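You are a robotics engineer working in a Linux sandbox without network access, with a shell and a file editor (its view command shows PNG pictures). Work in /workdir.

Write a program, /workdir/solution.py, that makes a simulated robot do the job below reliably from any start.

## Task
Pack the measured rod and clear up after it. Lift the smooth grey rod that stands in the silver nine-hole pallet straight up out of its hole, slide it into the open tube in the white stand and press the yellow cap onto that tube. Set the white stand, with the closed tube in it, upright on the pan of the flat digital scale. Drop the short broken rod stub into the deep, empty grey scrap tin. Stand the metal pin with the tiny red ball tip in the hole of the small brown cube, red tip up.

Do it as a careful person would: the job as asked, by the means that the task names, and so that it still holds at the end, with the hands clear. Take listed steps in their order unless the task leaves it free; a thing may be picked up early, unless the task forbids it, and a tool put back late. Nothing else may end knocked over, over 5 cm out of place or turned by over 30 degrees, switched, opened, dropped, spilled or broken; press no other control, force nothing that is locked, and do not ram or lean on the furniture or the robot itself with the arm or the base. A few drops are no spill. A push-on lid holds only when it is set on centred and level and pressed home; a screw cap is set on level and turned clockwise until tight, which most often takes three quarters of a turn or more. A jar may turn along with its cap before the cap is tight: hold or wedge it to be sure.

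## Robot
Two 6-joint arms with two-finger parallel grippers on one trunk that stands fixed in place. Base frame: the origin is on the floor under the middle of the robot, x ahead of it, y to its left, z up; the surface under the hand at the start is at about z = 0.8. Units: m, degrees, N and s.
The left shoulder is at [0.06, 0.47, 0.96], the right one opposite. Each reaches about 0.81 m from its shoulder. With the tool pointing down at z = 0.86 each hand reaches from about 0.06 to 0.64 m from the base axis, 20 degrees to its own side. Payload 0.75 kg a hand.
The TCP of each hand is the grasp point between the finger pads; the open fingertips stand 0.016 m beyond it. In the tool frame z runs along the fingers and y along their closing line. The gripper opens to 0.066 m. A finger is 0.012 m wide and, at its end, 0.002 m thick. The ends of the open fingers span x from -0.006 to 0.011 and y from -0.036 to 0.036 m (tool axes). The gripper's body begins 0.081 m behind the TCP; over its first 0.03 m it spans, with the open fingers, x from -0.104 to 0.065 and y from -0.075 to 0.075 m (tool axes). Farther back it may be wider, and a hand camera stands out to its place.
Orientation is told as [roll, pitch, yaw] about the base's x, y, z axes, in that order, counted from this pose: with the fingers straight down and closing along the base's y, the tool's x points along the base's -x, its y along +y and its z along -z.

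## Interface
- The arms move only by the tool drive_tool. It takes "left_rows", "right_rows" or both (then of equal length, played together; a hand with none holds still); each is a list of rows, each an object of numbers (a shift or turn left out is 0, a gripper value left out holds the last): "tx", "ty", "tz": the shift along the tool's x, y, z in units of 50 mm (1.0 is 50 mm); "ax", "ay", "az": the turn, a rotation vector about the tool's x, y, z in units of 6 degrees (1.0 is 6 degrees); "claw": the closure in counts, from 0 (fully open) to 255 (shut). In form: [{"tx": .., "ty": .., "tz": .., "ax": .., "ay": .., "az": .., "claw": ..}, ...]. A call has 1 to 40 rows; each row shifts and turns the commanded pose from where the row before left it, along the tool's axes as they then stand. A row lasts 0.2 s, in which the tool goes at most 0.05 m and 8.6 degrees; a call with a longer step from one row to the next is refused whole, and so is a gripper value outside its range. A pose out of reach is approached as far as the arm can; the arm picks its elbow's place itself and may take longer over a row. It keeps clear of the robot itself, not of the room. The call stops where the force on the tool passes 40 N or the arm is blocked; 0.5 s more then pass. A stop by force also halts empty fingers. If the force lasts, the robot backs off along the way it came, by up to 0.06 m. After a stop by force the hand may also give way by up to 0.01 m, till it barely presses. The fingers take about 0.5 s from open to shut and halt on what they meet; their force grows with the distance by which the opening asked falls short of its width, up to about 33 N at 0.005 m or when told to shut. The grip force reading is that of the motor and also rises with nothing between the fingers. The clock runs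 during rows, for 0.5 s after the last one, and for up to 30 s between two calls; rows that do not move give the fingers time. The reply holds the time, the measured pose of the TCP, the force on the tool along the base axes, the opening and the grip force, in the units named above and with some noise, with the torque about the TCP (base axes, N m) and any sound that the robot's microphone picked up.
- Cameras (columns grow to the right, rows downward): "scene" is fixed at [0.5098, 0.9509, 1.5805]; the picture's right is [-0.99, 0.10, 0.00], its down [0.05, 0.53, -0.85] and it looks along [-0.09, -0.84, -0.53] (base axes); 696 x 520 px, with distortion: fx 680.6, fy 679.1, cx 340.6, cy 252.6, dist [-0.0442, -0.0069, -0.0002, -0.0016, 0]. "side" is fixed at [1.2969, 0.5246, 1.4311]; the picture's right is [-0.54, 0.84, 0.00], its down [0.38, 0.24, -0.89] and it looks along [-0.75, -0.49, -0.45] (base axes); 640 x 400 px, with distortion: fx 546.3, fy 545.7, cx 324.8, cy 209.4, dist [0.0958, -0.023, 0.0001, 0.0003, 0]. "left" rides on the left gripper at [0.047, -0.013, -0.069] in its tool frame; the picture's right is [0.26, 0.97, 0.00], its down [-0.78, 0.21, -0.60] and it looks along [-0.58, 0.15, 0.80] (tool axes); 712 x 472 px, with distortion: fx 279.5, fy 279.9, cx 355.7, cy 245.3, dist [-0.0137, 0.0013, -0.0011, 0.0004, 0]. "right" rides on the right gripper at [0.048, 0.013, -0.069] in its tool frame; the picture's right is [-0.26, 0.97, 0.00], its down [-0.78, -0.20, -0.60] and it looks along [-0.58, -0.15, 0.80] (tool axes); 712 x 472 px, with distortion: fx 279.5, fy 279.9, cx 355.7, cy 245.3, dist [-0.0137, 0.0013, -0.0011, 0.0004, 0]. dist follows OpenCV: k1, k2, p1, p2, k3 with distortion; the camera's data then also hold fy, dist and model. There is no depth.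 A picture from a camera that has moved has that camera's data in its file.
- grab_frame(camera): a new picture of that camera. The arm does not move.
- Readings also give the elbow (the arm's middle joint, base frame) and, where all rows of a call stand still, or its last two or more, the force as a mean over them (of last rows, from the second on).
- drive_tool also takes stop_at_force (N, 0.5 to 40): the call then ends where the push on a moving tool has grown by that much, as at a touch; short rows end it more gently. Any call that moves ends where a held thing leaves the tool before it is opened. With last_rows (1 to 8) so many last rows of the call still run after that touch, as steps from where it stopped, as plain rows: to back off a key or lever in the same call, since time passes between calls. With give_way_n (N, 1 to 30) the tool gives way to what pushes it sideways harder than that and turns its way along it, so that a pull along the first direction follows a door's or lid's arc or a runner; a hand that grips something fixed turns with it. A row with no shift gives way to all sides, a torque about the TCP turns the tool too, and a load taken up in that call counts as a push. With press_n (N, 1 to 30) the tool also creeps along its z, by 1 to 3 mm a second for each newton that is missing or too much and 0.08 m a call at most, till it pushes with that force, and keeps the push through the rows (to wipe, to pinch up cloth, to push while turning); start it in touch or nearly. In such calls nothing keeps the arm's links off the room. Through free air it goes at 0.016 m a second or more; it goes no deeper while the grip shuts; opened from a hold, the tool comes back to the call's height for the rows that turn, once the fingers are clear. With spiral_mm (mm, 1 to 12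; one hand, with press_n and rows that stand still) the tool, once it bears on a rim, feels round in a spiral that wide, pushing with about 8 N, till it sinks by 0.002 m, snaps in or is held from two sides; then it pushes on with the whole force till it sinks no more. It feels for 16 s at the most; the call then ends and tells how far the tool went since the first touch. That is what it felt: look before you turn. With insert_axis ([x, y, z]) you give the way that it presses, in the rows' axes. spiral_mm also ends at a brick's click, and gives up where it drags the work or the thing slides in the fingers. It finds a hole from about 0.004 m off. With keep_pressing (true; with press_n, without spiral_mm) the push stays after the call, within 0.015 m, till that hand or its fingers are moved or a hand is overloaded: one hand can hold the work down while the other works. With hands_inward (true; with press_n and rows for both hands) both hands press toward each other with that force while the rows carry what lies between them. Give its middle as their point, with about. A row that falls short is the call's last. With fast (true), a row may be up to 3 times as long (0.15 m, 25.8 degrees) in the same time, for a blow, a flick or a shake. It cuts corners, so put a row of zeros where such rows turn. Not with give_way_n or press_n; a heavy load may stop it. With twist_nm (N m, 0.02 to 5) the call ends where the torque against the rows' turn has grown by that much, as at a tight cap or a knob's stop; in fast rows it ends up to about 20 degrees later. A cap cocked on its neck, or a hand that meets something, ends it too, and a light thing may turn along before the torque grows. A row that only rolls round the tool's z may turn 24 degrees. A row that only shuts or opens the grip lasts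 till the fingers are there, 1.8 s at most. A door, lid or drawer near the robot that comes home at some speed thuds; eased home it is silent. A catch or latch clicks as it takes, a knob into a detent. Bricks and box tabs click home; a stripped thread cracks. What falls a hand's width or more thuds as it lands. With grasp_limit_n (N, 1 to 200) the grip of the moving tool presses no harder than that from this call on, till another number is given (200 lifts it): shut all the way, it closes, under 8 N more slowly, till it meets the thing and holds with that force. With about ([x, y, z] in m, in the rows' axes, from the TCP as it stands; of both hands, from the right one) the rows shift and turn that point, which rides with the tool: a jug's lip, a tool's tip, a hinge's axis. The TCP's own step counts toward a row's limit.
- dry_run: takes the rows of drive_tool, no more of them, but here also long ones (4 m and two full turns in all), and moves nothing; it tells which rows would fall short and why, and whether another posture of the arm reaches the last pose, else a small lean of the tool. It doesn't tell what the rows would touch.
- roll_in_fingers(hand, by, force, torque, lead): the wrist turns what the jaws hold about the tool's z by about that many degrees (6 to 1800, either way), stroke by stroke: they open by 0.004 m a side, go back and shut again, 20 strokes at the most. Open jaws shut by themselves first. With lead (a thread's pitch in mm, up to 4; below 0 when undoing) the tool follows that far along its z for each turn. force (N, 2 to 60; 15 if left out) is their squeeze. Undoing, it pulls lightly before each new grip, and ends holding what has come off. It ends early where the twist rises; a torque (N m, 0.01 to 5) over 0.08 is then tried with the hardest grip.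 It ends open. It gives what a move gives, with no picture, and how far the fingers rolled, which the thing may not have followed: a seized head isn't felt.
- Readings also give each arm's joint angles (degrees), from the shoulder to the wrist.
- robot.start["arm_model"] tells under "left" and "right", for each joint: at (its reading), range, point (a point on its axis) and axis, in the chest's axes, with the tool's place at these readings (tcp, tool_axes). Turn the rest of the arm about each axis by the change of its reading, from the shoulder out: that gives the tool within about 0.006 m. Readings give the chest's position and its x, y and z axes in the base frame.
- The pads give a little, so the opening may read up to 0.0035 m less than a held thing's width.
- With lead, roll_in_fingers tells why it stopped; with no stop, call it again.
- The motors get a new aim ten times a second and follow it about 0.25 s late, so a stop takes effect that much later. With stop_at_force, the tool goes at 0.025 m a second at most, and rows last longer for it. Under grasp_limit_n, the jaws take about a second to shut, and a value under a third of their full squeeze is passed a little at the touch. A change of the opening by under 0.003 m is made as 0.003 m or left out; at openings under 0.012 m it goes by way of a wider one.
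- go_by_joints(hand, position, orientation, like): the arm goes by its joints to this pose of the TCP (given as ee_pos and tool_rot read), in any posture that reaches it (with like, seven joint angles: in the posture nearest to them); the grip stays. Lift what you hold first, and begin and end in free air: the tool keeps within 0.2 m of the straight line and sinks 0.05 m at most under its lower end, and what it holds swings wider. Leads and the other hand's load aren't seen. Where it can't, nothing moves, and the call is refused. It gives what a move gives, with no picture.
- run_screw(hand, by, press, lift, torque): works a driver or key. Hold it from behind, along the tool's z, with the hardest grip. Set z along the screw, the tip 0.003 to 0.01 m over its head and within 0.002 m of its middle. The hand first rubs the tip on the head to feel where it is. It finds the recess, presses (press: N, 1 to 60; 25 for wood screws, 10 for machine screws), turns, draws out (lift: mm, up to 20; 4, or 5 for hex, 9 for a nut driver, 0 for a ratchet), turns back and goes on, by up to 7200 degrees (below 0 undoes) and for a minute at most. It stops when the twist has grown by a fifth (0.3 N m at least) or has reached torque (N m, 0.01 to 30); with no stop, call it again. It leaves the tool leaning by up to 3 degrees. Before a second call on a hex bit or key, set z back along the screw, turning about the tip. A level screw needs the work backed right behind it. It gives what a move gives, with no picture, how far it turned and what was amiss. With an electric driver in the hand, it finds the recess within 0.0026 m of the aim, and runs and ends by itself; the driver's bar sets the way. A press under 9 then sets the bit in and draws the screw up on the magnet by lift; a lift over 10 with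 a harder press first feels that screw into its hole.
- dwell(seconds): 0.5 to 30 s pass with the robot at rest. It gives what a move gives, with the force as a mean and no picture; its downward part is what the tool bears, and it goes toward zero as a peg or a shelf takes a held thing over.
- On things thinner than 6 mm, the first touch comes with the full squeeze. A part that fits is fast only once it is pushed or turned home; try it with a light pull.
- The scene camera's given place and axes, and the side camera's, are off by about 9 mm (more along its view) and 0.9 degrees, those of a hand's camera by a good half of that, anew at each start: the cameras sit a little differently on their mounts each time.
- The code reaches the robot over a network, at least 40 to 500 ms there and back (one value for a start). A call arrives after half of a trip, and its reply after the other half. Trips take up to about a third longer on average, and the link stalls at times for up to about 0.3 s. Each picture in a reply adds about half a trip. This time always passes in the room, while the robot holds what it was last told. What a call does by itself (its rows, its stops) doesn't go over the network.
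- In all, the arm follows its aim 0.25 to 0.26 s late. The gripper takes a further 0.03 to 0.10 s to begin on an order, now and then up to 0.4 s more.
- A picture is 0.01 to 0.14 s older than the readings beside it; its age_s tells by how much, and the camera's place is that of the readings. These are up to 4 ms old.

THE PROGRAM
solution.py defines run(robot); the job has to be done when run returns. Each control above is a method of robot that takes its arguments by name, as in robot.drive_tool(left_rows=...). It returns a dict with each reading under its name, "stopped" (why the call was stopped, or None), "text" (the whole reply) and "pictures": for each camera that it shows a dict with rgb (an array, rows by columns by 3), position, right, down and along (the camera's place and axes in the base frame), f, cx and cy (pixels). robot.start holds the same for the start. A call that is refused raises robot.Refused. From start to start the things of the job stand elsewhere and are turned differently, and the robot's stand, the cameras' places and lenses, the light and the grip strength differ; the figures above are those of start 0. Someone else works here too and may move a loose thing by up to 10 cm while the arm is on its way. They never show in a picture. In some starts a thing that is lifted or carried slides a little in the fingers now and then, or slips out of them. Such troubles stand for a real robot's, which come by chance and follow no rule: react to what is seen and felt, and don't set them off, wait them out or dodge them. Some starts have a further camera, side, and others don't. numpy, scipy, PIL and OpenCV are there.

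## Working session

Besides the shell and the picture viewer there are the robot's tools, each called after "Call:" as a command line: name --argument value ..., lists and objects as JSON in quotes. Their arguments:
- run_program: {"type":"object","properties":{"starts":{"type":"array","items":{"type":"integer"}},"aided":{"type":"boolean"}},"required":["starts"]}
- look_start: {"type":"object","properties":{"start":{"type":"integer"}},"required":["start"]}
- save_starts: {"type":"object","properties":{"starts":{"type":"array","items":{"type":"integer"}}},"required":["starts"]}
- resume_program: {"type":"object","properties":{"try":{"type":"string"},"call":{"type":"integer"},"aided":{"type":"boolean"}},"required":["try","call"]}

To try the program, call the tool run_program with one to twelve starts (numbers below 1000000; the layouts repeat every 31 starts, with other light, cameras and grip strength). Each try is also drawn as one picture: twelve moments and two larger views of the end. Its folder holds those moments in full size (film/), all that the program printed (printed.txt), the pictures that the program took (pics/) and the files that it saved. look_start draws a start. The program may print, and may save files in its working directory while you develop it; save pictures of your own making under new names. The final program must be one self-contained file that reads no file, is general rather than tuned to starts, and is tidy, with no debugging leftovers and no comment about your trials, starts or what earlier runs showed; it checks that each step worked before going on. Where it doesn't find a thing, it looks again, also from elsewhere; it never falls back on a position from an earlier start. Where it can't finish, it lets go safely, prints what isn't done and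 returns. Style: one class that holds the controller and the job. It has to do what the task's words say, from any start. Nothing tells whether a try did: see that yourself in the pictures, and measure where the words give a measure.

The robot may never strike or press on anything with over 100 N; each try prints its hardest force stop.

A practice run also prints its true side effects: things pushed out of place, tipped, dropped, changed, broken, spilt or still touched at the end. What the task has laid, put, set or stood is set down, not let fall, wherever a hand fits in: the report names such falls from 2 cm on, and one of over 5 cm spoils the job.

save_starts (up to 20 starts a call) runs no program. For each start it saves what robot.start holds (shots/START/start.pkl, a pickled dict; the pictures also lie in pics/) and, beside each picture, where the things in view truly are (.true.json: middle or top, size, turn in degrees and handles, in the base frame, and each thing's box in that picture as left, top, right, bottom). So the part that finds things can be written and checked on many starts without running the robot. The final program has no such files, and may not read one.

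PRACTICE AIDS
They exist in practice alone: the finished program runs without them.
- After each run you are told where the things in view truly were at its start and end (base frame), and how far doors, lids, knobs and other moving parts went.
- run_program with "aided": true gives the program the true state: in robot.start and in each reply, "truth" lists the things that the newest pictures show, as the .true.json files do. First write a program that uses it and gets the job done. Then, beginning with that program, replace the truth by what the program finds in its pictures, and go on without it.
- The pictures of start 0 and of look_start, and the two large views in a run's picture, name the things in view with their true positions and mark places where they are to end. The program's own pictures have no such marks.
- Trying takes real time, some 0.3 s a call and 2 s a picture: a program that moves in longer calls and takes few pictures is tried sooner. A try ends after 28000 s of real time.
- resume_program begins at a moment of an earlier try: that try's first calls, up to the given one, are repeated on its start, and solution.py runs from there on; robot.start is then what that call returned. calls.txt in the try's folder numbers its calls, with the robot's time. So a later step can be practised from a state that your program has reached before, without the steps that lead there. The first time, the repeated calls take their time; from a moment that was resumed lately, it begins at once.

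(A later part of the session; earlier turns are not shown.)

```bash
cd /workdir; sed -n 1,420p job.py
```

```text
"""Pack the measured rod and clear up after it.

The program keeps one model of the bench: a tree of poses (arm bases, joint offsets, hands, cameras
and things) with a common covariance. Every picture of a hand camera corrects that model, by fitting
the outlines of the things to the edges in the picture. So the arms are calibrated while the things
are found, and what a hand holds is measured in the fingers before it is put anywhere.

Lengths are in mm, with z counted from the bench top. Angles are in radians unless marked DEG.
"""
import copy
import itertools
from types import SimpleNamespace as Record

import cv2
import numpy as np
from scipy import fft
from scipy.spatial import ConvexHull, KDTree
from scipy.spatial.transform import Rotation

DEG = np.pi / 180
HANDS = ("right", "left")
BENCH_TOP = np.array([0.0, 0.0, 800.0])
UP = np.array([0.0, 0.0, 1.0])


def first(entry):
    return entry[0]


def require(condition, setback):
    if not condition:
        raise RuntimeError(setback)


# ---------------------------------------------------------------- poses

def frame(rotation, position=(0, 0, 0)):
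    pose = np.eye(4)
    pose[:3, :3], pose[:3, 3] = rotation, position
    return pose


def shift(x=0.0, y=0.0, z=0.0):
    return frame(np.eye(3), (x, y, z))


def turn(x=0.0, y=0.0, z=0.0):
    """The pose that turns by a rotation vector."""
    return frame(cv2.Rodrigues(np.array([x, y, z], float))[0])


def invert(pose):
    return frame(pose[:3, :3].T, -pose[:3, :3].T @ pose[:3, 3])


def carry(pose, points):
    return np.asarray(points) @ pose[:3, :3].T + pose[:3, 3]


def to_step(pose):
    """A pose as six numbers: its shift and its rotation vector."""
    return np.concatenate([pose[:3, 3], Rotation.from_matrix(pose[:3, :3]).as_rotvec()])


def from_step(step):
    return shift(*step[:3]) @ turn(*step[3:])


def adjoint(pose):
    """Takes a small step in a pose's own axes to the same step in its parent's axes."""
    result = np.zeros((6, 6))
    result[:3, :3] = result[3:, 3:] = pose[:3, :3]
    result[:3, 3:] = np.cross(pose[:3, 3], pose[:3, :3].T).T
    return result


def length(vectors):
    return np.linalg.norm(vectors, axis=-1)


def unit(vectors):
    return vectors / (np.linalg.norm(vectors, axis=-1, keepdims=True) + 1e-12)


def direction(start, end):
    return unit((end - start)[:3, 3])


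def tilt(pose):
    """The angle between a thing's axis and the vertical."""
    return np.arccos(np.clip(pose[2, 2], -1, 1))


def lies(pose):
    return abs(pose[2, 2]) < 0.3


def stands(pose):
    return abs(pose[2, 2]) > 0.997


def pointing(heading, lean):
    """A hand that points down, with its fingers swung out by lean toward heading."""
    return turn(z=heading) @ turn(y=np.pi - lean)


def spread(across, up, tip, spin):
    """Standard deviations of a pose, from mm and degrees."""
    return np.array([across, across, up, tip * DEG, tip * DEG, spin * DEG])


def grid(*ticks):
    """All combinations of the ticks, as rows."""
    return np.stack(np.meshgrid(*ticks, indexing="ij"), -1).reshape(-1, len(ticks))


# ---------------------------------------------------------------- arms

JOINT_AXES = np.eye(3)[[2, 1, 1, 2, 1, 2]]
JOINT_LOW = np.array([-120, -60, 38, -110, 14, -168]) * DEG
JOINT_HIGH = np.array([120, 68, 150, 110, 116, 168]) * DEG


def read_pose(reply, hand):
    rotation = Rotation.from_euler("xyz", reply[hand + "_tool_rot"], degrees=True).as_matrix()
    return frame(rotation, 1000 * np.array(reply[hand + "_ee_pos"]) - BENCH_TOP) @ turn(y=np.pi)


def read_camera(shot):
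    axes = np.array([shot["right"], shot["down"], shot["along"]]).T
    return frame(Rotation.from_matrix(axes).as_matrix(), 1000 * np.array(shot["position"]) - BENCH_TOP)


def read_links(start, hand):
    """The shifts that lead to each of an arm's six joints, and from the last one to the TCP."""
    model = start["arm_model"][hand]
    shoulder, elbow, wrist = 1000 * np.array(model["point"])[[1, 3, 5]]
    swing = np.array(model["axis"][0]) * model["at"][0] * DEG
    links = np.zeros((7, 3))
    links[0] = shoulder + 1000 * np.array(start["chest position"]) - BENCH_TOP
    links[2] = (elbow - shoulder) @ (turn(*swing) @ turn(y=model["at"][1] * DEG))[:3, :3] * [1, 0, 1]
    links[3, 2] = length(wrist - elbow)
    links[6, 2] = length(1000 * np.array(model["tcp"]) - wrist)
    return links


def forward(links, joints):
    """The pose of the TCP, and the step that each joint gives it."""
    pose, steps = np.eye(4), []
    for link, axis, angle in zip(links, JOINT_AXES, joints):
        pose = pose @ shift(*link) @ turn(*axis * angle)
        steps.append(adjoint(pose)[:, 3:] @ axis)
    return pose @ shift(*links[6]), np.array(steps).T


def backward(links, pose, least_bend=0.0):
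    """The joint angles for a pose of the TCP; the arm is stretched toward one out of reach."""
    x, y, z = pose[:3, 3] - links[6, 2] * pose[:3, 2] - links[0]
    upper, fore, crank = length(links[2]), links[3, 2], np.arctan2(links[2, 0], links[2, 2])
    stretch = (x * x + y * y + z * z - upper ** 2 - fore ** 2) / (2 * upper * fore)
    bend = np.arccos(np.clip(stretch, -1, np.cos(least_bend)))
    waist, elbow = np.arctan2(y, x), bend + crank
    shoulder = np.arctan2(np.hypot(x, y), z) - np.arctan2(fore * np.sin(bend), upper + fore * np.cos(bend)) - crank
    wrist = turn(y=-shoulder - elbow) @ turn(z=-waist) @ pose
    return np.array([waist, shoulder, elbow, np.arctan2(wrist[1, 2], wrist[0, 2]), tilt(wrist),
                     np.arctan2(wrist[2, 1], -wrist[2, 0])])


def paced(postures):
    """A path of postures, slowed down where the arm is stretched: its friction reads as a large force there."""
    path = []
    for last, joints in zip(postures, postures[1:]):
        pace = max((min(last[2], joints[2]) - 38 * DEG) / 7, 1 * DEG)
        path += list(np.linspace(last, joints, 2 + int(abs(joints[2] - last[2]) / pace))[1:])
    return path


def strain(joints):
    """How awkward a posture is; infinite outside the joints' working range."""
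    room = np.minimum(joints - JOINT_LOW, JOINT_HIGH - joints)
    if room.min() < 0:
        return np.inf
    return 3 * np.exp(-room / (8 * DEG)).sum() + joints[3] ** 2 + 0.1 * joints[5] ** 2


def clumsiness(joints):
    """The same for fine work, which a stretched arm does badly."""
    return strain(joints) + (max(0, 85 - joints[2] / DEG) / 18) ** 2


# ---------------------------------------------------------------- shapes

# A tint weighs red, green and blue so that the inside of an outline comes out above its outside.
ANY = np.zeros(3)
BRIGHT = np.ones(3) / 3
DARK = -BRIGHT
YELLOW = np.array([0.5, 0.5, -1.0])
BROWN = np.array([1.0, 0.0, -1.0])
RED = np.array([1.0, -0.6, -0.4])

PALLET_TOP, PALLET_HOLE_FLOOR, PALLET_PITCH = 64.0, 44.0, 42.0
PALLET_HOLES = [(PALLET_PITCH * i, PALLET_PITCH * j) for i in (-1, 0, 1) for j in (-1, 0, 1)]
STAND_TOP, TUBE_TOP, TUBE_FLOOR = 40.0, 94.2, 9.5
CUBE_TOP, CUBE_FLOOR = 40.0, 8.0
SCALE_TOP, TIN_TOP, TIN_FLOOR = 18.0, 75.5, 4.0
ROD_LENGTH, PIN_LENGTH, STUB_LENGTH = 100.0, 88.0, 30.0
CAP_HEIGHT, CAP_HOME = 28.2, 87.0
PAN = shift(18, 0, SCALE_TOP)


def circle(radius, x=0.0, y=0.0, z=0.0, count=48):
    angles = np.arange(count) * 2 * np.pi / count
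    return np.c_[x + radius * np.cos(angles), y + radius * np.sin(angles), np.full(count, z)]


def plate(half_x, half_y, radius, z):
    """A rectangle with round corners."""
    arc = circle(radius, z=z, count=24)
    corners = [(1, 1), (-1, 1), (-1, -1), (1, -1)]
    return np.vstack([np.roll(arc, -6 * i, 0)[:7] + [x * (half_x - radius), y * (half_y - radius), 0]
                      for i, (x, y) in enumerate(corners)])


def block(half_x, half_y, height, radius):
    """A box with round edges."""
    angles = np.linspace(0, 1.5, 5)
    return np.vstack([plate(half_x - inset, half_y - inset, radius - inset, z)
                      for inset, rise in zip(radius * (1 - np.cos(angles)), radius * (1 - np.sin(angles)))
                      for z in (rise, height - rise)])


def lathe(*profile):
    return np.vstack([circle(radius, z=z) for radius, z in profile])


def face(points, tint, group=0, rim=False, facing=1):
    """A flat outline that faces along the thing's z, against it or (0) all ways; of a rim, only the near side counts.

    Each group of outlines weighs alike in a match.
    """
    return Record(points=points, tint=tint, group=group, above=-np.inf, planes=None, rim=rim, facing=facing)


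def solid(points, tint, group=0, above=-np.inf):
    """A convex body, whose silhouette counts from the height above on."""
    normals = np.vstack([circle(1, count=16), UP, -UP])
    return Record(points=points, tint=tint, group=group, above=above, rim=False,
                  planes=np.c_[normals, (points @ normals.T).max(0)])


def outside(planes, points):
    """About how far points lie outside a convex body."""
    return (planes[:, :3] @ points.T - planes[:, 3:]).max(0)


def shape(top, period, *parts, mouth=0.0, blur=0.3, slack=0.2, pale=False):
    """A thing with its top face at the height top. It looks the same every period degrees (0: round).

    Its edges are seen within blur pixels and slack mm; polished metal mirrors its surroundings and needs more.
    The silhouette of a pale thing may be washed out.
    """
    skin = []
    solids = [part for part in parts if part.planes is not None]
    for part in solids:
        ticks = [np.linspace(low, high, 2 * int((high - low) / 14) + 3)
                 for low, high in zip(part.points.min(0), part.points.max(0))]
        points = grid(*ticks)
        skin.append(points[(np.abs(outside(part.planes, points) + 1) < 2.5) & (length(points[:, :2]) >= mouth)])
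    mouths = [solid(lathe((mouth, top - 1), (mouth, top)), ANY)] if mouth else []
    return Record(top=top, period=period, parts=parts, solids=solids, skin=np.vstack(skin), mouths=mouths,
                  blur=blur, slack=slack, pale=pale, width=np.ptp(solids[0].points[:, 1]))


RUBY = solid(lathe(*[(2.8 * np.sin(a), 85.5 - 2.8 * np.cos(a)) for a in np.linspace(0.05, 3.1, 11)]), RED, 1)
STAND_BODY = block(70, 19.85, STAND_TOP, 2.8)
SPARE_HOLES = [face(circle(10.5, x, 0, STAND_TOP), DARK, 1) for x in (-50, 50)]
SHAPES = {
    "pallet": shape(PALLET_TOP, 180,
                    solid(np.vstack([plate(72, 72, 16, z) for z in (10, PALLET_TOP - 1)]), ANY, above=np.inf),
                    face(plate(72, 72, 16, 63.9), BRIGHT),
                    *[face(circle(9.1, x, y, 64.1), DARK, 1) for x, y in PALLET_HOLES],
                    *[face(circle(4.2, x, y, 64), DARK, 1) for x in (-21, 21) for y in (-61, 61)]),
    "scale": shape(SCALE_TOP, 360,
                   solid(np.vstack([plate(109, 84, 19, z) for z in (4, SCALE_TOP - 1)]), ANY, above=np.inf),
                   face(plate(109.1, 84.15, 19, 17.3), BRIGHT),
                   face(circle(9.5, -86.4, -55, 19.1), DARK, 1)),
    "stand": shape(STAND_TOP, 180, solid(STAND_BODY, BRIGHT, above=8), *SPARE_HOLES),
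    "cube": shape(CUBE_TOP, 90,
                  solid(block(19.75, 19.75, CUBE_TOP, 2.75), BROWN, above=8),
                  face(circle(5.95, z=CUBE_TOP), DARK, 1)),
    "tin": shape(TIN_TOP, 0,
                 solid(lathe((39.8, 0), (42.1, TIN_TOP)), ANY),
                 face(circle(40.1, z=TIN_TOP), DARK, 1), mouth=38),
    "cap": shape(CAP_HEIGHT, 0,
                 solid(lathe((12.35, 0), (12.35, CAP_HEIGHT - 1), (11.35, CAP_HEIGHT)), YELLOW),
                 face(circle(11.35, z=CAP_HEIGHT), ANY, 1, rim=True),
                 face(circle(9.7), DARK, 1, facing=-1)),
    "tube": shape(TUBE_TOP, 0,
                  solid(lathe((9.5, STAND_TOP), (9.5, TUBE_TOP)), ANY, above=45),
                  face(circle(6.55, z=TUBE_TOP), DARK, 1), pale=True),
    "rod": shape(ROD_LENGTH, 0,
                 solid(lathe((5, 0), (5, ROD_LENGTH)), ANY),
                 face(circle(5, z=ROD_LENGTH), BRIGHT, 1, rim=True), blur=0.8),
    "pin": shape(PIN_LENGTH, 0, solid(lathe((5, 0), (5, 70), (1.5, 77)), ANY), RUBY, blur=0.8),
    "stub": shape(STUB_LENGTH, 0,
                  solid(lathe((5.85, 0), (5.85, STUB_LENGTH)), ANY),
                  face(circle(5.85, z=STUB_LENGTH), ANY, 1), blur=0.5),
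}
# How things look where they have fallen or been put, by the height of what they rest on. A polished thing on the
# dark bench mirrors it in its flanks, and seems slimmer; the stand is no brighter than the scale.
LOOKS = {
    ("rod", 0): shape(ROD_LENGTH, 0, solid(lathe((3.3, 0), (3.3, ROD_LENGTH)), BRIGHT), blur=0.8, slack=0.8),
    ("pin", 0): shape(PIN_LENGTH, 0, solid(lathe((3.3, 0), (3.3, 70), (1.5, 77)), BRIGHT), RUBY, blur=0.8, slack=0.8),
    ("stub", 0): shape(STUB_LENGTH, 0, solid(lathe((3.8, 1), (3.8, STUB_LENGTH - 1)), BRIGHT), blur=0.8, slack=0.8),
    ("stub", TIN_FLOOR): shape(STUB_LENGTH, 0, solid(lathe((5.85, 0), (5.85, STUB_LENGTH)), DARK), blur=0.8, slack=0.6),
    ("stand", SCALE_TOP): shape(STAND_TOP, 180, solid(STAND_BODY, ANY, above=8), *SPARE_HOLES, pale=True),
}
# The shank of the held pin mirrors the dark fingers, and stands out against its cone.
HELD_PIN = shape(PIN_LENGTH, 0, SHAPES["pin"].parts[0], solid(RUBY.points, ANY, 1),
                 face(circle(5, z=70), BRIGHT, 3, rim=True, facing=0), blur=0.8, slack=0.3)


def resting(name, rest, floor):
    """The pose of a thing on a level, with its middle over the origin; rest turns it onto the side that is down."""
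    lowest = min(carry(rest, SHAPES[name].solids[0].points)[:, 2].min(), 0)
    return shift(*-rest[:2, 2] * SHAPES[name].top / 2, floor - lowest) @ rest


def hull(*sections):
    """A convex body through rectangles (z, x from, x to, y from, y to)."""
    corners = np.array([(x, y, z) for z, *sides in sections for x in sides[:2] for y in sides[2:]], float)
    return Record(points=corners, planes=np.unique(ConvexHull(corners).equations.round(6), axis=0) * [1, 1, 1, -1])


def carry_planes(pose, planes):
    normals = planes[:, :3] @ pose[:3, :3].T
    return np.c_[normals, planes[:, 3] + normals @ pose[:3, 3]]


FINGER = [hull((16, -4, 8.5, 0, 3), (-33, -14, 20, 2, 21)),
          hull((-33, -14, 20, 2, 21), (-45, -20, 31, 3, 25), (-60, -25, 33, 3, 28), (-81, -25, 33, 3, 28))]
PALM = [hull((-81, -104, 65, -75, 75), (-140, -104, 65, -75, 75), (-220, -45, 45, -45, 45)),
        hull((-66, 38, 62, -30, 30), (-81, 33, 65, -30, 30))]


def fingers(gap):
    """The bodies of both fingers in the tool's axes."""
    sides = [np.diag([1, side, 1, 1]) @ shift(y=gap / 2) for side in (1, -1)]
    return [Record(points=carry(side, body.points), planes=carry_planes(side, body.planes))
            for side in sides for body in FINGER]


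# ---------------------------------------------------------------- pictures

GAMMA = 2.2
LINEAR = np.linspace(0, 1, 256, dtype=np.float32) ** GAMMA
MATCH = 0.6
FIT_SLACK = np.diag(spread(0.4, 0.4, 0.3, 0.3) ** 2)


def soft(rgb):
    return cv2.GaussianBlur(rgb.astype(np.float32), (0, 0), 1.1)


def slope_right(rgb):
    return cv2.Sobel(soft(rgb), cv2.CV_32F, 1, 0, scale=1 / 8)


def slope_down(rgb):
    return cv2.Sobel(soft(rgb), cv2.CV_32F, 0, 1, scale=1 / 8)


def linear_light(rgb):
    return cv2.GaussianBlur(cv2.LUT(rgb, LINEAR), (0, 0), 0.6)


def develop(shot):
    """A picture with its grain and its lens."""
    rgb = np.ascontiguousarray(shot["rgb"], np.uint8)
    return Record(rgb=rgb, grain=1.5 + 3 * np.median(np.abs(slope_right(rgb))), size=np.array(rgb.shape[1::-1]),
                  focal=np.array([shot["f"], shot["fy"]]), centre=np.array([shot["cx"], shot["cy"]]),
                  distortion=shot["dist"][:4])


def project(picture, points):
    """The pixels of points given in the camera's axes."""
    x, y = np.moveaxis(points[..., :2] / np.maximum(points[..., 2:], 1), -1, 0)
    k1, k2, p1, p2 = picture.distortion
    square = np.minimum(x * x + y * y, 4)
    gain = 1 + square * (k1 + k2 * square) + 2 * (square < 4) * (p1 * y + p2 * x)
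    return np.stack([x * gain + p2 * square, y * gain + p1 * square], -1) * picture.focal + picture.centre


def sample(picture, layer, pixels):
    """A layer (a filter) of a picture at a table of pixels; only the part around them is worked out."""
    flat = np.clip(pixels.reshape(-1, 2), 0, picture.size - 1).astype(np.float32)
    left, top, width, height = cv2.boundingRect(flat)
    corner = np.maximum([left - 6, top - 6], 0)
    part = layer(picture.rgb[corner[1]:top + height + 7, corner[0]:left + width + 7])
    return cv2.remap(part, (flat - corner.astype(np.float32)).reshape(pixels.shape), None, cv2.INTER_LINEAR)


def crosses(planes, rays):
    """Which of the rays from the origin pass through a convex body."""
    rates = planes[:, :3] @ rays.T + 1e-9
    reach = planes[:, 3:] / rates
    return np.where(rates < 0, reach, 0).max(0, initial=0) < np.where(rates > 0, reach, 1).min(0, initial=1)


def in_sight(picture, points, blockers):
    """Which points lie in the picture and behind no blocker: a convex body, with its mouth if it is hollow."""
    pixels = project(picture, points)
    seen = (points[:, 2] > 20) & (pixels > 4).all(1) & (pixels < picture.size - 5).all(1)
    for body, *mouths in blockers:
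        rays = points[seen] - 2 * unit(points[seen])
        within = [crosses(mouth, rays) & (outside(body, rays) < 0) for mouth in mouths]
        seen[seen] = np.any([~crosses(body, rays), *within], axis=0)
    return seen
```

```bash
cd /workdir; sed -n 420,860p job.py
```

```text
def outline(thing, view, spacing):
    """Marks on a thing's outlines, spacing (an angle) apart, for its pose view in the camera's axes.

    A mark is a row of point, tangent (both in the thing's axes), tint and group.
    """
    marks = [np.zeros((0, 10))]
    for part in thing.parts:
        seen = carry(view, part.points)
        ahead = seen[:, 2] > 10
        if ahead.mean() < 0.4:
            continue
        if part.planes is not None:
            flat = (1000 * seen[ahead, :2] / seen[ahead, 2:]).astype(np.float32)
            ring = part.points[ahead][cv2.convexHull(flat, returnPoints=False)[:, 0]]
        elif not part.facing:
            ring = part.points[::-1]
        elif -part.facing * view[:3, 2] @ seen[0] * np.ptp(part.points[:, 0]) > 0.7 * spacing * length(seen[0]) ** 2:
            ring = part.points[::-part.facing]
        else:
            continue
        ring = np.vstack([ring, ring[:1]])
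        run = np.r_[0, np.cumsum(length(np.diff(unit(carry(view, ring)), axis=0)))]
        count = int(np.clip(run[-1] / spacing, 12, 200))
        stops = (np.arange(count) + 0.5) * run[-1] / count
        points = np.stack([np.interp(stops, run, column) for column in ring.T], 1)
        tangents = unit(np.diff(ring, axis=0)[np.searchsorted(run, stops) - 1])
        rows = np.c_[points, tangents, np.tile([*part.tint, part.group], (count, 1))]
        if part is thing.parts[0] and thing.width < 30:
            rows[np.abs(tangents[:, 2]) < 0.7, 9] = 2
        near = ((invert(view)[:2, 3] - points[:, :2]) * points[:, :2]).sum(1) > 0
        marks.append(rows[near if part.rim else points[:, 2] >= part.above])
    return np.vstack(marks)


def worth(marks):
    """Weights for marks, such that small groups are not drowned by large ones."""
    groups = marks[:, 9].astype(int)
    weights = 1 / np.sqrt(np.bincount(groups)[groups])
    return weights / weights.sum()


def lay(picture, marks, view):
    """The marks' pixels, their outward normals, and how far a step of the thing moves them along these."""
    points = carry(view, marks[:, :3])
    pixels = project(picture, points)
    along = unit(project(picture, carry(view, marks[:, :3] + 0.01 * marks[:, 3:6])) - pixels)
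    normals = along[:, ::-1] * [1, -1]
    across = normals * picture.focal / points[:, 2:]
    pull = np.c_[across, -(across * points[:, :2]).sum(1) / points[:, 2]] @ view[:3, :3]
    return pixels, normals, np.c_[pull, np.cross(marks[:, :3], pull)]


def contrast(marks, falls):
    """The strength of each mark's kind of edge, from the colours' outward falls (mark, place, colour)."""
    tints = marks[:, None, 6:9]
    return np.where(tints.any(2), (falls * tints).sum(2), np.sqrt((falls ** 2).mean(2)))


def gradients(picture, marks, pixels, normals):
    """The strength of each mark's kind of edge at pixels (mark, place), across the outline and along it."""
    right, down = (sample(picture, slope, pixels) for slope in (slope_right, slope_down))
    x, y = normals.astype(np.float32).T[:, :, None, None]
    return contrast(marks, -right * x - down * y).clip(0), np.abs(contrast(marks, right * y - down * x))


def edginess(picture, marks, pixels, normals):
    """From 0 to 1, how clearly an edge runs along the outline at pixels (mark, place)."""
    across, along = gradients(picture, marks, pixels, normals)
    return across ** 2 / (across ** 2 + 4 * along ** 2 + picture.grain ** 2)


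def scan(picture, marks, believed, doubt):
    """Try a grid of poses along the ways in which doubt moves the marks most, and give the best one."""
    marks = marks[::1 + len(marks) // 100]
    pixels, normals, _ = lay(picture, marks, believed)
    ways = np.linalg.cholesky(doubt).T
    moves = 100 * np.array([project(picture, carry(believed @ from_step(way / 100), marks[:, :3])) - pixels
                            for way in ways])
    mixes, sizes, _ = np.linalg.svd(moves.reshape(6, -1) / np.sqrt(len(marks)), full_matrices=False)
    counts = np.minimum((sizes[:3] * [2, 2, 1]).astype(int), [28, 28, 3])
    ticks = [3 * np.arange(-count, count + 1) / max(count, 1) for count in counts]
    trials = grid(*ticks) @ mixes[:, :3].T
    score = worth(marks) @ edginess(picture, marks, pixels[:, None] + trials @ moves.transpose(1, 0, 2), normals)
    return believed @ from_step(trials[np.argmax(score * (1 - length(trials) ** 2 / 80))] @ ways)


def edges(picture, marks, pixels, normals, reach):
    """For each mark: how far out its edge lies, how clear it is (0 to 1), and how much brighter inside."""
    ticks = np.arange(-np.ceil(reach) - 1, np.ceil(reach) + 1.1, 0.5)
    lines = pixels[:, None] + ticks[:, None] * normals[:, None]
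    beside = (normals[:, ::-1] * [1, -1])[:, None]
    light = sum(sample(picture, linear_light, lines + side * beside) for side in (-1, 0, 1)) / 3
    to_grey = 255 / GAMMA * (light.mean((1, 2), keepdims=True) + 1e-3) ** (1 / GAMMA - 1)
    strength = contrast(marks, (light[:, :-2] - light[:, 2:]) * to_grey)
    inner, middle, outer = strength[:, :-2], strength[:, 1:-1], strength[:, 2:]
    peaks = (middle >= inner) & (middle > outer) & (middle > picture.grain)
    best = (peaks * np.sqrt(np.abs(middle)) * np.exp(-0.8 * (ticks[2:-2] / reach) ** 2)).argmax(1)
    at = np.arange(len(marks)), best
    found = peaks.any(1)
    offsets = ticks[best + 2] + (inner[at] - outer[at]) / np.minimum(inner[at] - 2 * middle[at] + outer[at], -1e-6) / 4
    within, without = light[:, :-4][at].mean(1), light[:, 4:][at].mean(1)
    return found * offsets, found * np.clip(middle[at] / 15, 0, 1), (within - without) / (within + without + 1e-3)


def fit_outline(picture, thing, marks, view, believed, doubt):
    """Move a thing from the pose view until its marks lie on edges; doubt is the covariance of believed.

    Gives the pose, what the edges alone tell of it (weight and pull), and the share of marks matched.
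    A seventh unknown takes up the glare or the mirroring that makes bright things look larger or smaller.
    """
    prior = np.zeros((7, 7))
    prior[:6, :6], prior[6, 6] = np.linalg.inv(doubt), 1 / (2 * thing.slack) ** 2
    slopes = lay(picture, marks, view)[2]
    widest = np.sqrt(((slopes @ doubt) * slopes).sum(1).max())
    trust = min(1, 25 / len(marks)) / thing.blur ** 2
    for reach in np.r_[np.geomspace(np.clip(widest, 3, 7), 2, 4), 2]:
        pixels, normals, slopes = lay(picture, marks, view)
        offsets, clear, glare = edges(picture, marks, pixels, normals, reach)
        slopes = np.c_[slopes, glare]
        back = np.r_[to_step(invert(view) @ believed), 0]
        step = np.zeros(7)
        for width in (0.6, 0.4, 0.3, 0.3):
            weighted = slopes.T * trust * clear / (1 + ((offsets - slopes @ step) / (width * reach)) ** 2)
            weight, pull = weighted @ slopes, weighted @ offsets
            step = np.linalg.solve(weight + prior, pull + prior @ back)
        last, view = view, view @ from_step(step[:6])
    across, along = gradients(picture, marks, (pixels + offsets[:, None] * normals)[:, None], normals)
    near = np.abs(offsets - slopes @ step) < 0.8 + thing.slack * length(slopes[:, :3])
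    groups = marks[:, 9].astype(int)
    matched = near & (clear > 0) & (across > 1.5 * along)[:, 0]
    washed_out = thing.pale & (groups != 1) & ~matched & (sample(picture, soft, pixels[:, None]).mean((1, 2)) > 240)
    counts = np.bincount(groups, ~washed_out) + 1e-6
    shares = np.bincount(groups, matched) / counts
    leak = weight[:6, 6] / (weight[6, 6] + prior[6, 6])
    surprise = back @ prior @ back
    return Record(view=last, weight=weight[:6, :6] - np.outer(leak, weight[6, :6]), pull=pull[:6] - leak * pull[6],
                  match=np.average(shares, weights=np.minimum(counts, 12)) * (surprise < 40), surprise=surprise)


def edge_map(picture, points, tint):
    """Unexplained edges at a grid of points (camera's axes), as complex numbers that hold twice their direction."""
    pixels = project(picture, points).astype(np.float32)
    colours = sample(picture, soft, pixels)
    if tint.min() < 0 < tint.max():
        colours = (colours @ tint)[..., None]
    along_x, along_y = np.gradient(colours, axis=(0, 1))
    slopes = along_x + 1j * along_y
    unexplained = cv2.remap(picture.unexplained, pixels, None, cv2.INTER_NEAREST)
    return unexplained * (slopes ** 2).mean(2) / ((np.abs(slopes) ** 2).mean(2) + picture.grain ** 2)


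def flanks(picture, foot, tops, radius):
    """How well unexplained edges fit the flanks of a rod from a foot to each of the tops (camera's axes)."""
    spines, sides = np.linspace(foot, tops, 12, axis=1)[:, 2:], radius * unit(np.cross(foot, tops))[:, None]
    lines = project(picture, np.vstack([spines + sides, spines - sides])).astype(np.float32)
    normals = unit(lines[:, -1] - lines[:, 0])[:, ::-1] * [1, -1]
    scores = edginess(picture, np.zeros((len(lines), 10)), lines, normals)
    return (scores * cv2.remap(picture.unexplained, lines, None, cv2.INTER_NEAREST)).mean(1).reshape(2, -1).mean(0)


def best_places(fields, layers, cell, marks, yaws):
    """Where marks seen from above best fit the edge maps of their layers: rows of score, cell indices and yaw."""
    size = [fft.next_fast_len(side) for side in fields[0].shape]
    spectra = fft.fft2(np.array(fields, np.complex64), size)
    points, normals = (marks[:, 0] + 1j * marks[:, 1]) / cell, marks[:, 4] - 1j * marks[:, 3]
    best, best_yaw = np.zeros(size, np.float32), np.zeros(size)
    for yaw in yaws:
        turned = np.rint(points * np.exp(1j * yaw))
        template = np.zeros_like(spectra)
        np.add.at(template, (layers, turned.real.astype(int), turned.imag.astype(int)),
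                  worth(marks) * (normals * np.exp(1j * yaw)) ** 2)
        score = fft.ifft2((spectra * fft.fft2(template).conj()).sum(0)).real
        best_yaw[score > best] = yaw
        best = np.maximum(best, score)
    rows, columns = np.nonzero((best == cv2.dilate(best, np.ones((9, 9)))) & (best > 0.05))
    places = np.c_[best[rows, columns], rows, columns, best_yaw[rows, columns]]
    return places[np.argsort(-places[:, 0])[:60]]


# ---------------------------------------------------------------- the job

OPEN = 66.0
# The right arm's base fixes where the model's bench lies and how it is turned.
BASE_DOUBT = {"right": spread(0.1, 4, 0.5, 0.01), "left": spread(8, 4, 0.5, 1)}
JOINT_DOUBT = np.array([0.01, 0.6, 0.6, 3, 2, 2.5]) * DEG
PLAY = spread(0.3, 0.3, 0.07, 0.07)
PIVOTING = np.array([1, 0.1, 1, 0.1 * DEG, 5 * DEG, 0.1 * DEG])
# A joint sags past its command by SAG, and by LOAD_SAG more under the stand. It sticks until it is wound up by STICK,
# which it is for steps from NOTICE on, and creeps in over CREEP seconds.
SAG = np.array([0.0, 0.6, 0.0, 0.0, 0.15, 0.0]) * DEG
LOAD_SAG = np.array([0.0, 1.1, 0.3, 0.0, 0.6, 0.0]) * DEG
STICK = np.array([0.16, 1.05, 0.36, 0.18, 0.2, 0.18]) * DEG
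NOTICE = np.array([0.06, 0.15, 0.1, 0.2, 0.1, 0.2]) * DEG
CREEP = np.array([12.0, 40.0, 8.0, 10.0, 8.0, 10.0])
CRUISE = 180.0
WORK_AREA = np.array([[200, -580], [760, 420]])
PAD, TOES = np.array([1.0, 0.0, 4.0]), np.array([[-4.0, 0.0, 16.0], [8.5, 0.0, 16.0]])
ATTEMPTS = 10
# The cost of a pose in which the hand may brush against something; such a pose is the last resort.
TIGHT = 100.0
# Where each thing is to go, and how wide the fingers open for it.
TARGETS = {"rod": "tube", "cap": "tube", "stand": "scale", "stub": "tin", "pin": "cube"}
OPENINGS = {"rod": 34.0, "cap": 48.0, "stand": 60.0, "stub": 30.0, "pin": 26.0}
# The heights over its foot at which a round thing can be gripped, the best one first, and the hand's best lean to it.
HOLDS = {
    "rod": Record(heights=(84, 92, 72, 50, 28, 12), lean=30),
    "cap": Record(heights=(18, 13), lean=22),
    "stub": Record(heights=(18, 12)),
    "pin": Record(heights=(44, 54, 63, 30, 12), lean=45),
}
# What a thing sits in or on when it is in its place, and the height of its foot there.
SEATS = {"tube": ("stand", 0.0), "rod": ("tube", TUBE_FLOOR), "cap": ("tube", CAP_HOME), "pin": ("cube", CUBE_FLOOR)}
# A thing enters its seat on a slant and tipped by some degrees, so that one edge catches first. The route of its foot
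# is in (mm past the seat's middle as seen from the camera, mm over the rim, degrees of tip away from the camera).
ROUTES = {
    "rod": [(-28, 19, -15), (6.5, 12, -15), (-1.5, -2, -15), (-0.2, -6, -15), (0, -12, 0)],
    "cap": [(-1, 25, -16), (-1.5, 12, -16), (-4.5, 6, -16), (-2.5, 1, -16), (1.5, -0.8, -16), (2.5, -1.5, -9),
            (4, -3.3, -9), (4.5, -4.2, 0), (5, -5.5, 0)],
    "pin": [(-15, 21, 19), (-7.5, 10, 19), (-3, 3.5, 19), (1.7, -1.5, 19), (2.7, -3.2, 0), (2.2, -11, 0)],
}
SURVEY = [(460, -330), (460, -450), (330, -330), (460, -200), (340, -100), (580, -130), (560, 30), (400, 100)]
UPRIGHT, LYING, UPSIDE_DOWN = turn(), turn(y=np.pi / 2), turn(y=np.pi)
# The ways in which the small things may rest, each with the height of what they rest on.
LEANING = [(turn(y=82 * DEG), PALLET_TOP),
           *[(turn(y=angle * DEG), 0.0) for angle in (79, 68, 59, 52, 46, 40, 35, 29, 21)]]
RESTS = {
    "rod": [(rest, floor) for rest in (LYING, UPRIGHT) for floor in (0.0, SCALE_TOP, PALLET_TOP)] + LEANING,
    "pin": [(LYING, floor) for floor in (PALLET_TOP, 0.0, SCALE_TOP)] + [(UPRIGHT, 0.0)] + LEANING
           + [(rest @ UPSIDE_DOWN, floor) for rest, floor in LEANING],
    "cap": [(rest, floor) for floor in (0.0, SCALE_TOP, STAND_TOP) for rest in (UPRIGHT, LYING, UPSIDE_DOWN)],
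    "stub": [(rest, floor) for floor in (0.0, TIN_FLOOR, SCALE_TOP) for rest in (UPRIGHT, LYING)],
    "stand": [(UPRIGHT, floor) for floor in (0.0, SCALE_TOP)],
    "tube": [],
}
# The holes in which the foot of a long thing may have caught, so that it stands on a slant.
SNAGS = {
    "pallet": [(x, y, PALLET_TOP - 5) for x, y in PALLET_HOLES],
    "stand": [(x, 0, 10) for x in (-50, 50)],
    "tube": [(0, 0, TUBE_TOP - 8)],
    "cube": [(0, 0, CUBE_TOP - 5)],
}


class Packer:
    """The controller and the job."""

    def __init__(self, robot):
        self.robot = robot
        self.reply = robot.start
        self.links = {hand: read_links(robot.start, hand) for hand in HANDS}
        self.command = {hand: read_pose(robot.start, hand) for hand in HANDS}
        self.windup = {hand: np.zeros(6) for hand in HANDS}
        self.searches = dict.fromkeys(SHAPES, 0)
        self.presses, self.snapped = 0, False
        self.album, self.homes = [], {}
        self.nodes = {}
        self.covariance = np.zeros((0, 0))
        for hand in HANDS:
            shoulder = shift(*self.links[hand][0])
            mount = invert(self.command[hand]) @ read_camera(robot.start["pictures"][hand])
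            self.add_node(hand + " base", None, shoulder, BASE_DOUBT[hand])
            self.add_node(hand + " arm", hand + " base", invert(shoulder), JOINT_DOUBT)
            self.nodes[hand + " arm"].joints = self.joints(hand)
            self.add_node(hand, hand + " arm", np.eye(4), PLAY)
            self.add_node(hand + " camera", hand, mount, spread(3.5, 5, 0.5, 0.5))
        self.add_node("scene camera", None, read_camera(robot.start["pictures"]["scene"]), spread(12, 20, 1.2, 1.2))
        for name in SHAPES:
            self.add_node(name, None, shift(*WORK_AREA.mean(0)), np.zeros(6))
        self.lenses = {hand: self.label(develop(robot.start["pictures"][hand]), hand) for hand in HANDS}

    # ------------------------------------------------------------ the model

    def add_node(self, name, parent, pose, deviations):
        span = slice(len(self.covariance), len(self.covariance) + 6)
        self.nodes[name] = Record(parent=parent, pose=pose, span=span, known=False, joints=None, offsets=np.zeros(6))
        self.covariance = np.pad(self.covariance, (0, 6))
        self.covariance[span, span] = np.diag(deviations ** 2)

    def chain(self, name):
        """A node's pose over the bench, and the step that each unknown of the model gives it."""
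        if name is None:
            return np.eye(4), np.zeros((6, len(self.covariance)))
        node = self.nodes[name]
        pose, steps = self.chain(node.parent)
        pose = pose @ node.pose
        steps[:, node.span] = adjoint(pose)
        if node.joints is not None:
            tool, by_joint = forward(self.links[name.split()[0]], node.joints + node.offsets)
            steps[:, node.span] @= by_joint
            pose = pose @ tool
        return pose, steps

    def relative(self, origin, name):
        """The same for a node as seen from another one, with the steps in its own axes."""
        (base, base_steps), (pose, steps) = self.chain(origin), self.chain(name)
        return invert(base) @ pose, adjoint(invert(pose)) @ (steps - base_steps)

    def pose(self, name, origin=None):
        return invert(self.chain(origin)[0]) @ self.chain(name)[0]

    def top(self, name):
        return carry(self.pose(name), UP * SHAPES[name].top)

    def middle(self, name):
        return carry(self.pose(name), UP * SHAPES[name].top * (0.5 if tilt(self.pose(name)) > 0.3 else 1))

    def lineage(self, name):
        """A thing, after the things that carry it."""
        return self.lineage(self.nodes[name].parent) + [name] if name in SHAPES else []

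    def known(self):
        return [name for name in SHAPES if all(self.nodes[each].known for each in self.lineage(name))]

    def riders(self, name):
        """The known things that move with a node."""
        direct = [other for other in self.known() if self.nodes[other].parent == name]
        return direct + [rider for other in direct for rider in self.riders(other)]

    def put(self, name, parent, pose, deviations):
        """Begin anew with a thing, at a pose in its parent's axes."""
        node = self.nodes[name]
        node.parent, node.pose, node.known = parent, pose, True
        self.covariance[node.span] = self.covariance[:, node.span] = 0
        self.loosen(name, deviations)

    def seat(self, name):
        """Take a thing to be in its seat."""
        parent, height = SEATS[name]
        self.put(name, parent, shift(z=height), spread(0.7, 3 if name == "cap" else 0.3, 0.7, 1))

    def reverse(self, name):
        """Take a loose thing to be the other way round."""
        self.put(name, None, self.pose(name) @ shift(z=SHAPES[name].top) @ UPSIDE_DOWN, spread(1.5, 0.5, 0.5, 2))

    def others(self, name):
        """The known things that don't move with a node."""
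        return [other for other in self.known() if other != name and other not in self.riders(name)]

    def loosen(self, name, deviations, about=None):
        """Allow for a thing having moved, in the axes of the pose about (else upright ones at its foot)."""
        pose, span = self.pose(name), self.nodes[name].span
        steps = adjoint(invert(pose) @ (shift(*pose[:3, 3]) if about is None else about)) * deviations
        self.covariance[span, span] += steps @ steps.T

    def attach(self, name, parent):
        """From now on a thing moves with another node."""
        node = self.nodes[name]
        change = np.eye(len(self.covariance))
        node.pose, change[node.span] = self.relative(parent, name)
        node.parent = parent
        self.covariance = change @ self.covariance @ change.T

    def assume(self, postures):
        """Set the arms' readings. What was learnt about an arm's play fades as its posture changes."""
        for hand, joints in postures.items():
            arm, play = self.nodes[hand + " arm"], self.nodes[hand]
            kept = np.exp(-length(joints - arm.joints) / (20 * DEG))
            arm.joints = joints
            play.pose = from_step(kept * to_step(play.pose))
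            self.covariance[play.span] *= kept
            self.covariance[:, play.span] *= kept
            self.covariance[play.span, play.span] += (1 - kept ** 2) * np.diag(PLAY ** 2)

    def correct(self, origin, name, fit):
        """Take in a measurement of a thing's pose as seen from another node (an iterated Kalman step)."""
        taken = np.zeros(len(self.covariance))
        for _ in range(3):
            view, steps = self.relative(origin, name)
            shared = self.covariance @ steps.T
            gain = shared @ np.linalg.inv(np.eye(6) + fit.weight @ steps @ shared)
            change = gain @ (fit.pull + fit.weight @ (to_step(invert(view) @ fit.view) + steps @ taken)) - taken
            taken += change
            for node in self.nodes.values():
                if node.joints is None:
                    node.pose = node.pose @ from_step(change[node.span])
                else:
                    node.offsets = node.offsets + change[node.span]
        self.covariance = self.covariance - gain @ fit.weight @ shared.T
        self.covariance = (self.covariance + self.covariance.T) / 2

    def snapshot(self):
        return copy.deepcopy((self.nodes, self.covariance))

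    def restore(self, snapshot):
        self.nodes, self.covariance = copy.deepcopy(snapshot)

    # ------------------------------------------------------------ seeing

    def blockers(self, picture, name, bench):
        """The bodies that may hide a thing, as planes in the axes of a camera that sees the bench at a pose."""
        bodies = [(bench @ self.pose(other), [part, *SHAPES[other].mouths], 0.7)
                  for other in self.known() if other != name for part in SHAPES[other].solids]
        if picture.source in HANDS:
            gap = picture.gap + 15 * (self.nodes[name].parent == picture.source)
            bodies += [(invert(self.nodes[picture.camera].pose), [part], 1.5) for part in fingers(gap)]
        else:
            bodies += [(bench @ self.pose(hand), [part], 5)
                       for hand in HANDS for part in fingers(self.gap(hand)) + PALM]
        return [[carry_planes(pose, part.planes + [0, 0, 0, margin]) for part in parts]
                for pose, parts, margin in bodies]

    def appearance(self, name, pose):
        """The shape that a thing shows at a pose."""
        if name == "pin" and self.nodes[name].parent in HANDS:
            return HELD_PIN
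        if name == "stand" or abs(pose[2, 2]) < 0.7 and self.nodes[name].parent is None:
            return LOOKS.get((name, self.support(carry(pose, UP * SHAPES[name].top / 2), name)), SHAPES[name])
        return SHAPES[name]

    def marks_in_sight(self, picture, name, view):
        """The marks of a thing that a picture shows if it has the pose view, and their share."""
        marks = outline(self.appearance(name, self.pose(name)), view, 3 / picture.focal[0])
        blockers = self.blockers(picture, name, view @ invert(self.pose(name)))
        seen = in_sight(picture, carry(view, marks[:, :3]), blockers)
        return marks[seen], worth(marks) @ seen if seen.sum() >= 12 else 0.0

    def observe(self, picture, name):
        """Correct the model by where a picture shows a thing. Gives the fit, or None if it can't be seen."""
        self.assume(picture.joints)
        believed, steps = self.relative(picture.camera, name)
        doubt = steps @ self.covariance @ steps.T
        doubt += FIT_SLACK + 0.003 * np.diag(np.diag(doubt))
        marks, shown = self.marks_in_sight(picture, name, believed)
        if shown < 0.25:
            return None
        view = scan(picture, marks, believed, doubt)
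        marks, shown = self.marks_in_sight(picture, name, view)
        if shown < 0.25:
            return None
        fit = fit_outline(picture, self.appearance(name, self.pose(name)), marks, view, believed, doubt)
        fit.shown = shown
        if fit.match >= MATCH:
            self.correct(picture.camera, name, fit)
        return fit

    def unsettle(self, name, extent):
        """Allow for a thing having slid in the fingers, or having been pushed where it stands."""
        parent = self.nodes[name].parent
        if parent in HANDS:
            self.loosen(name, PIVOTING * extent, self.pose(parent) @ shift(*PAD))
```

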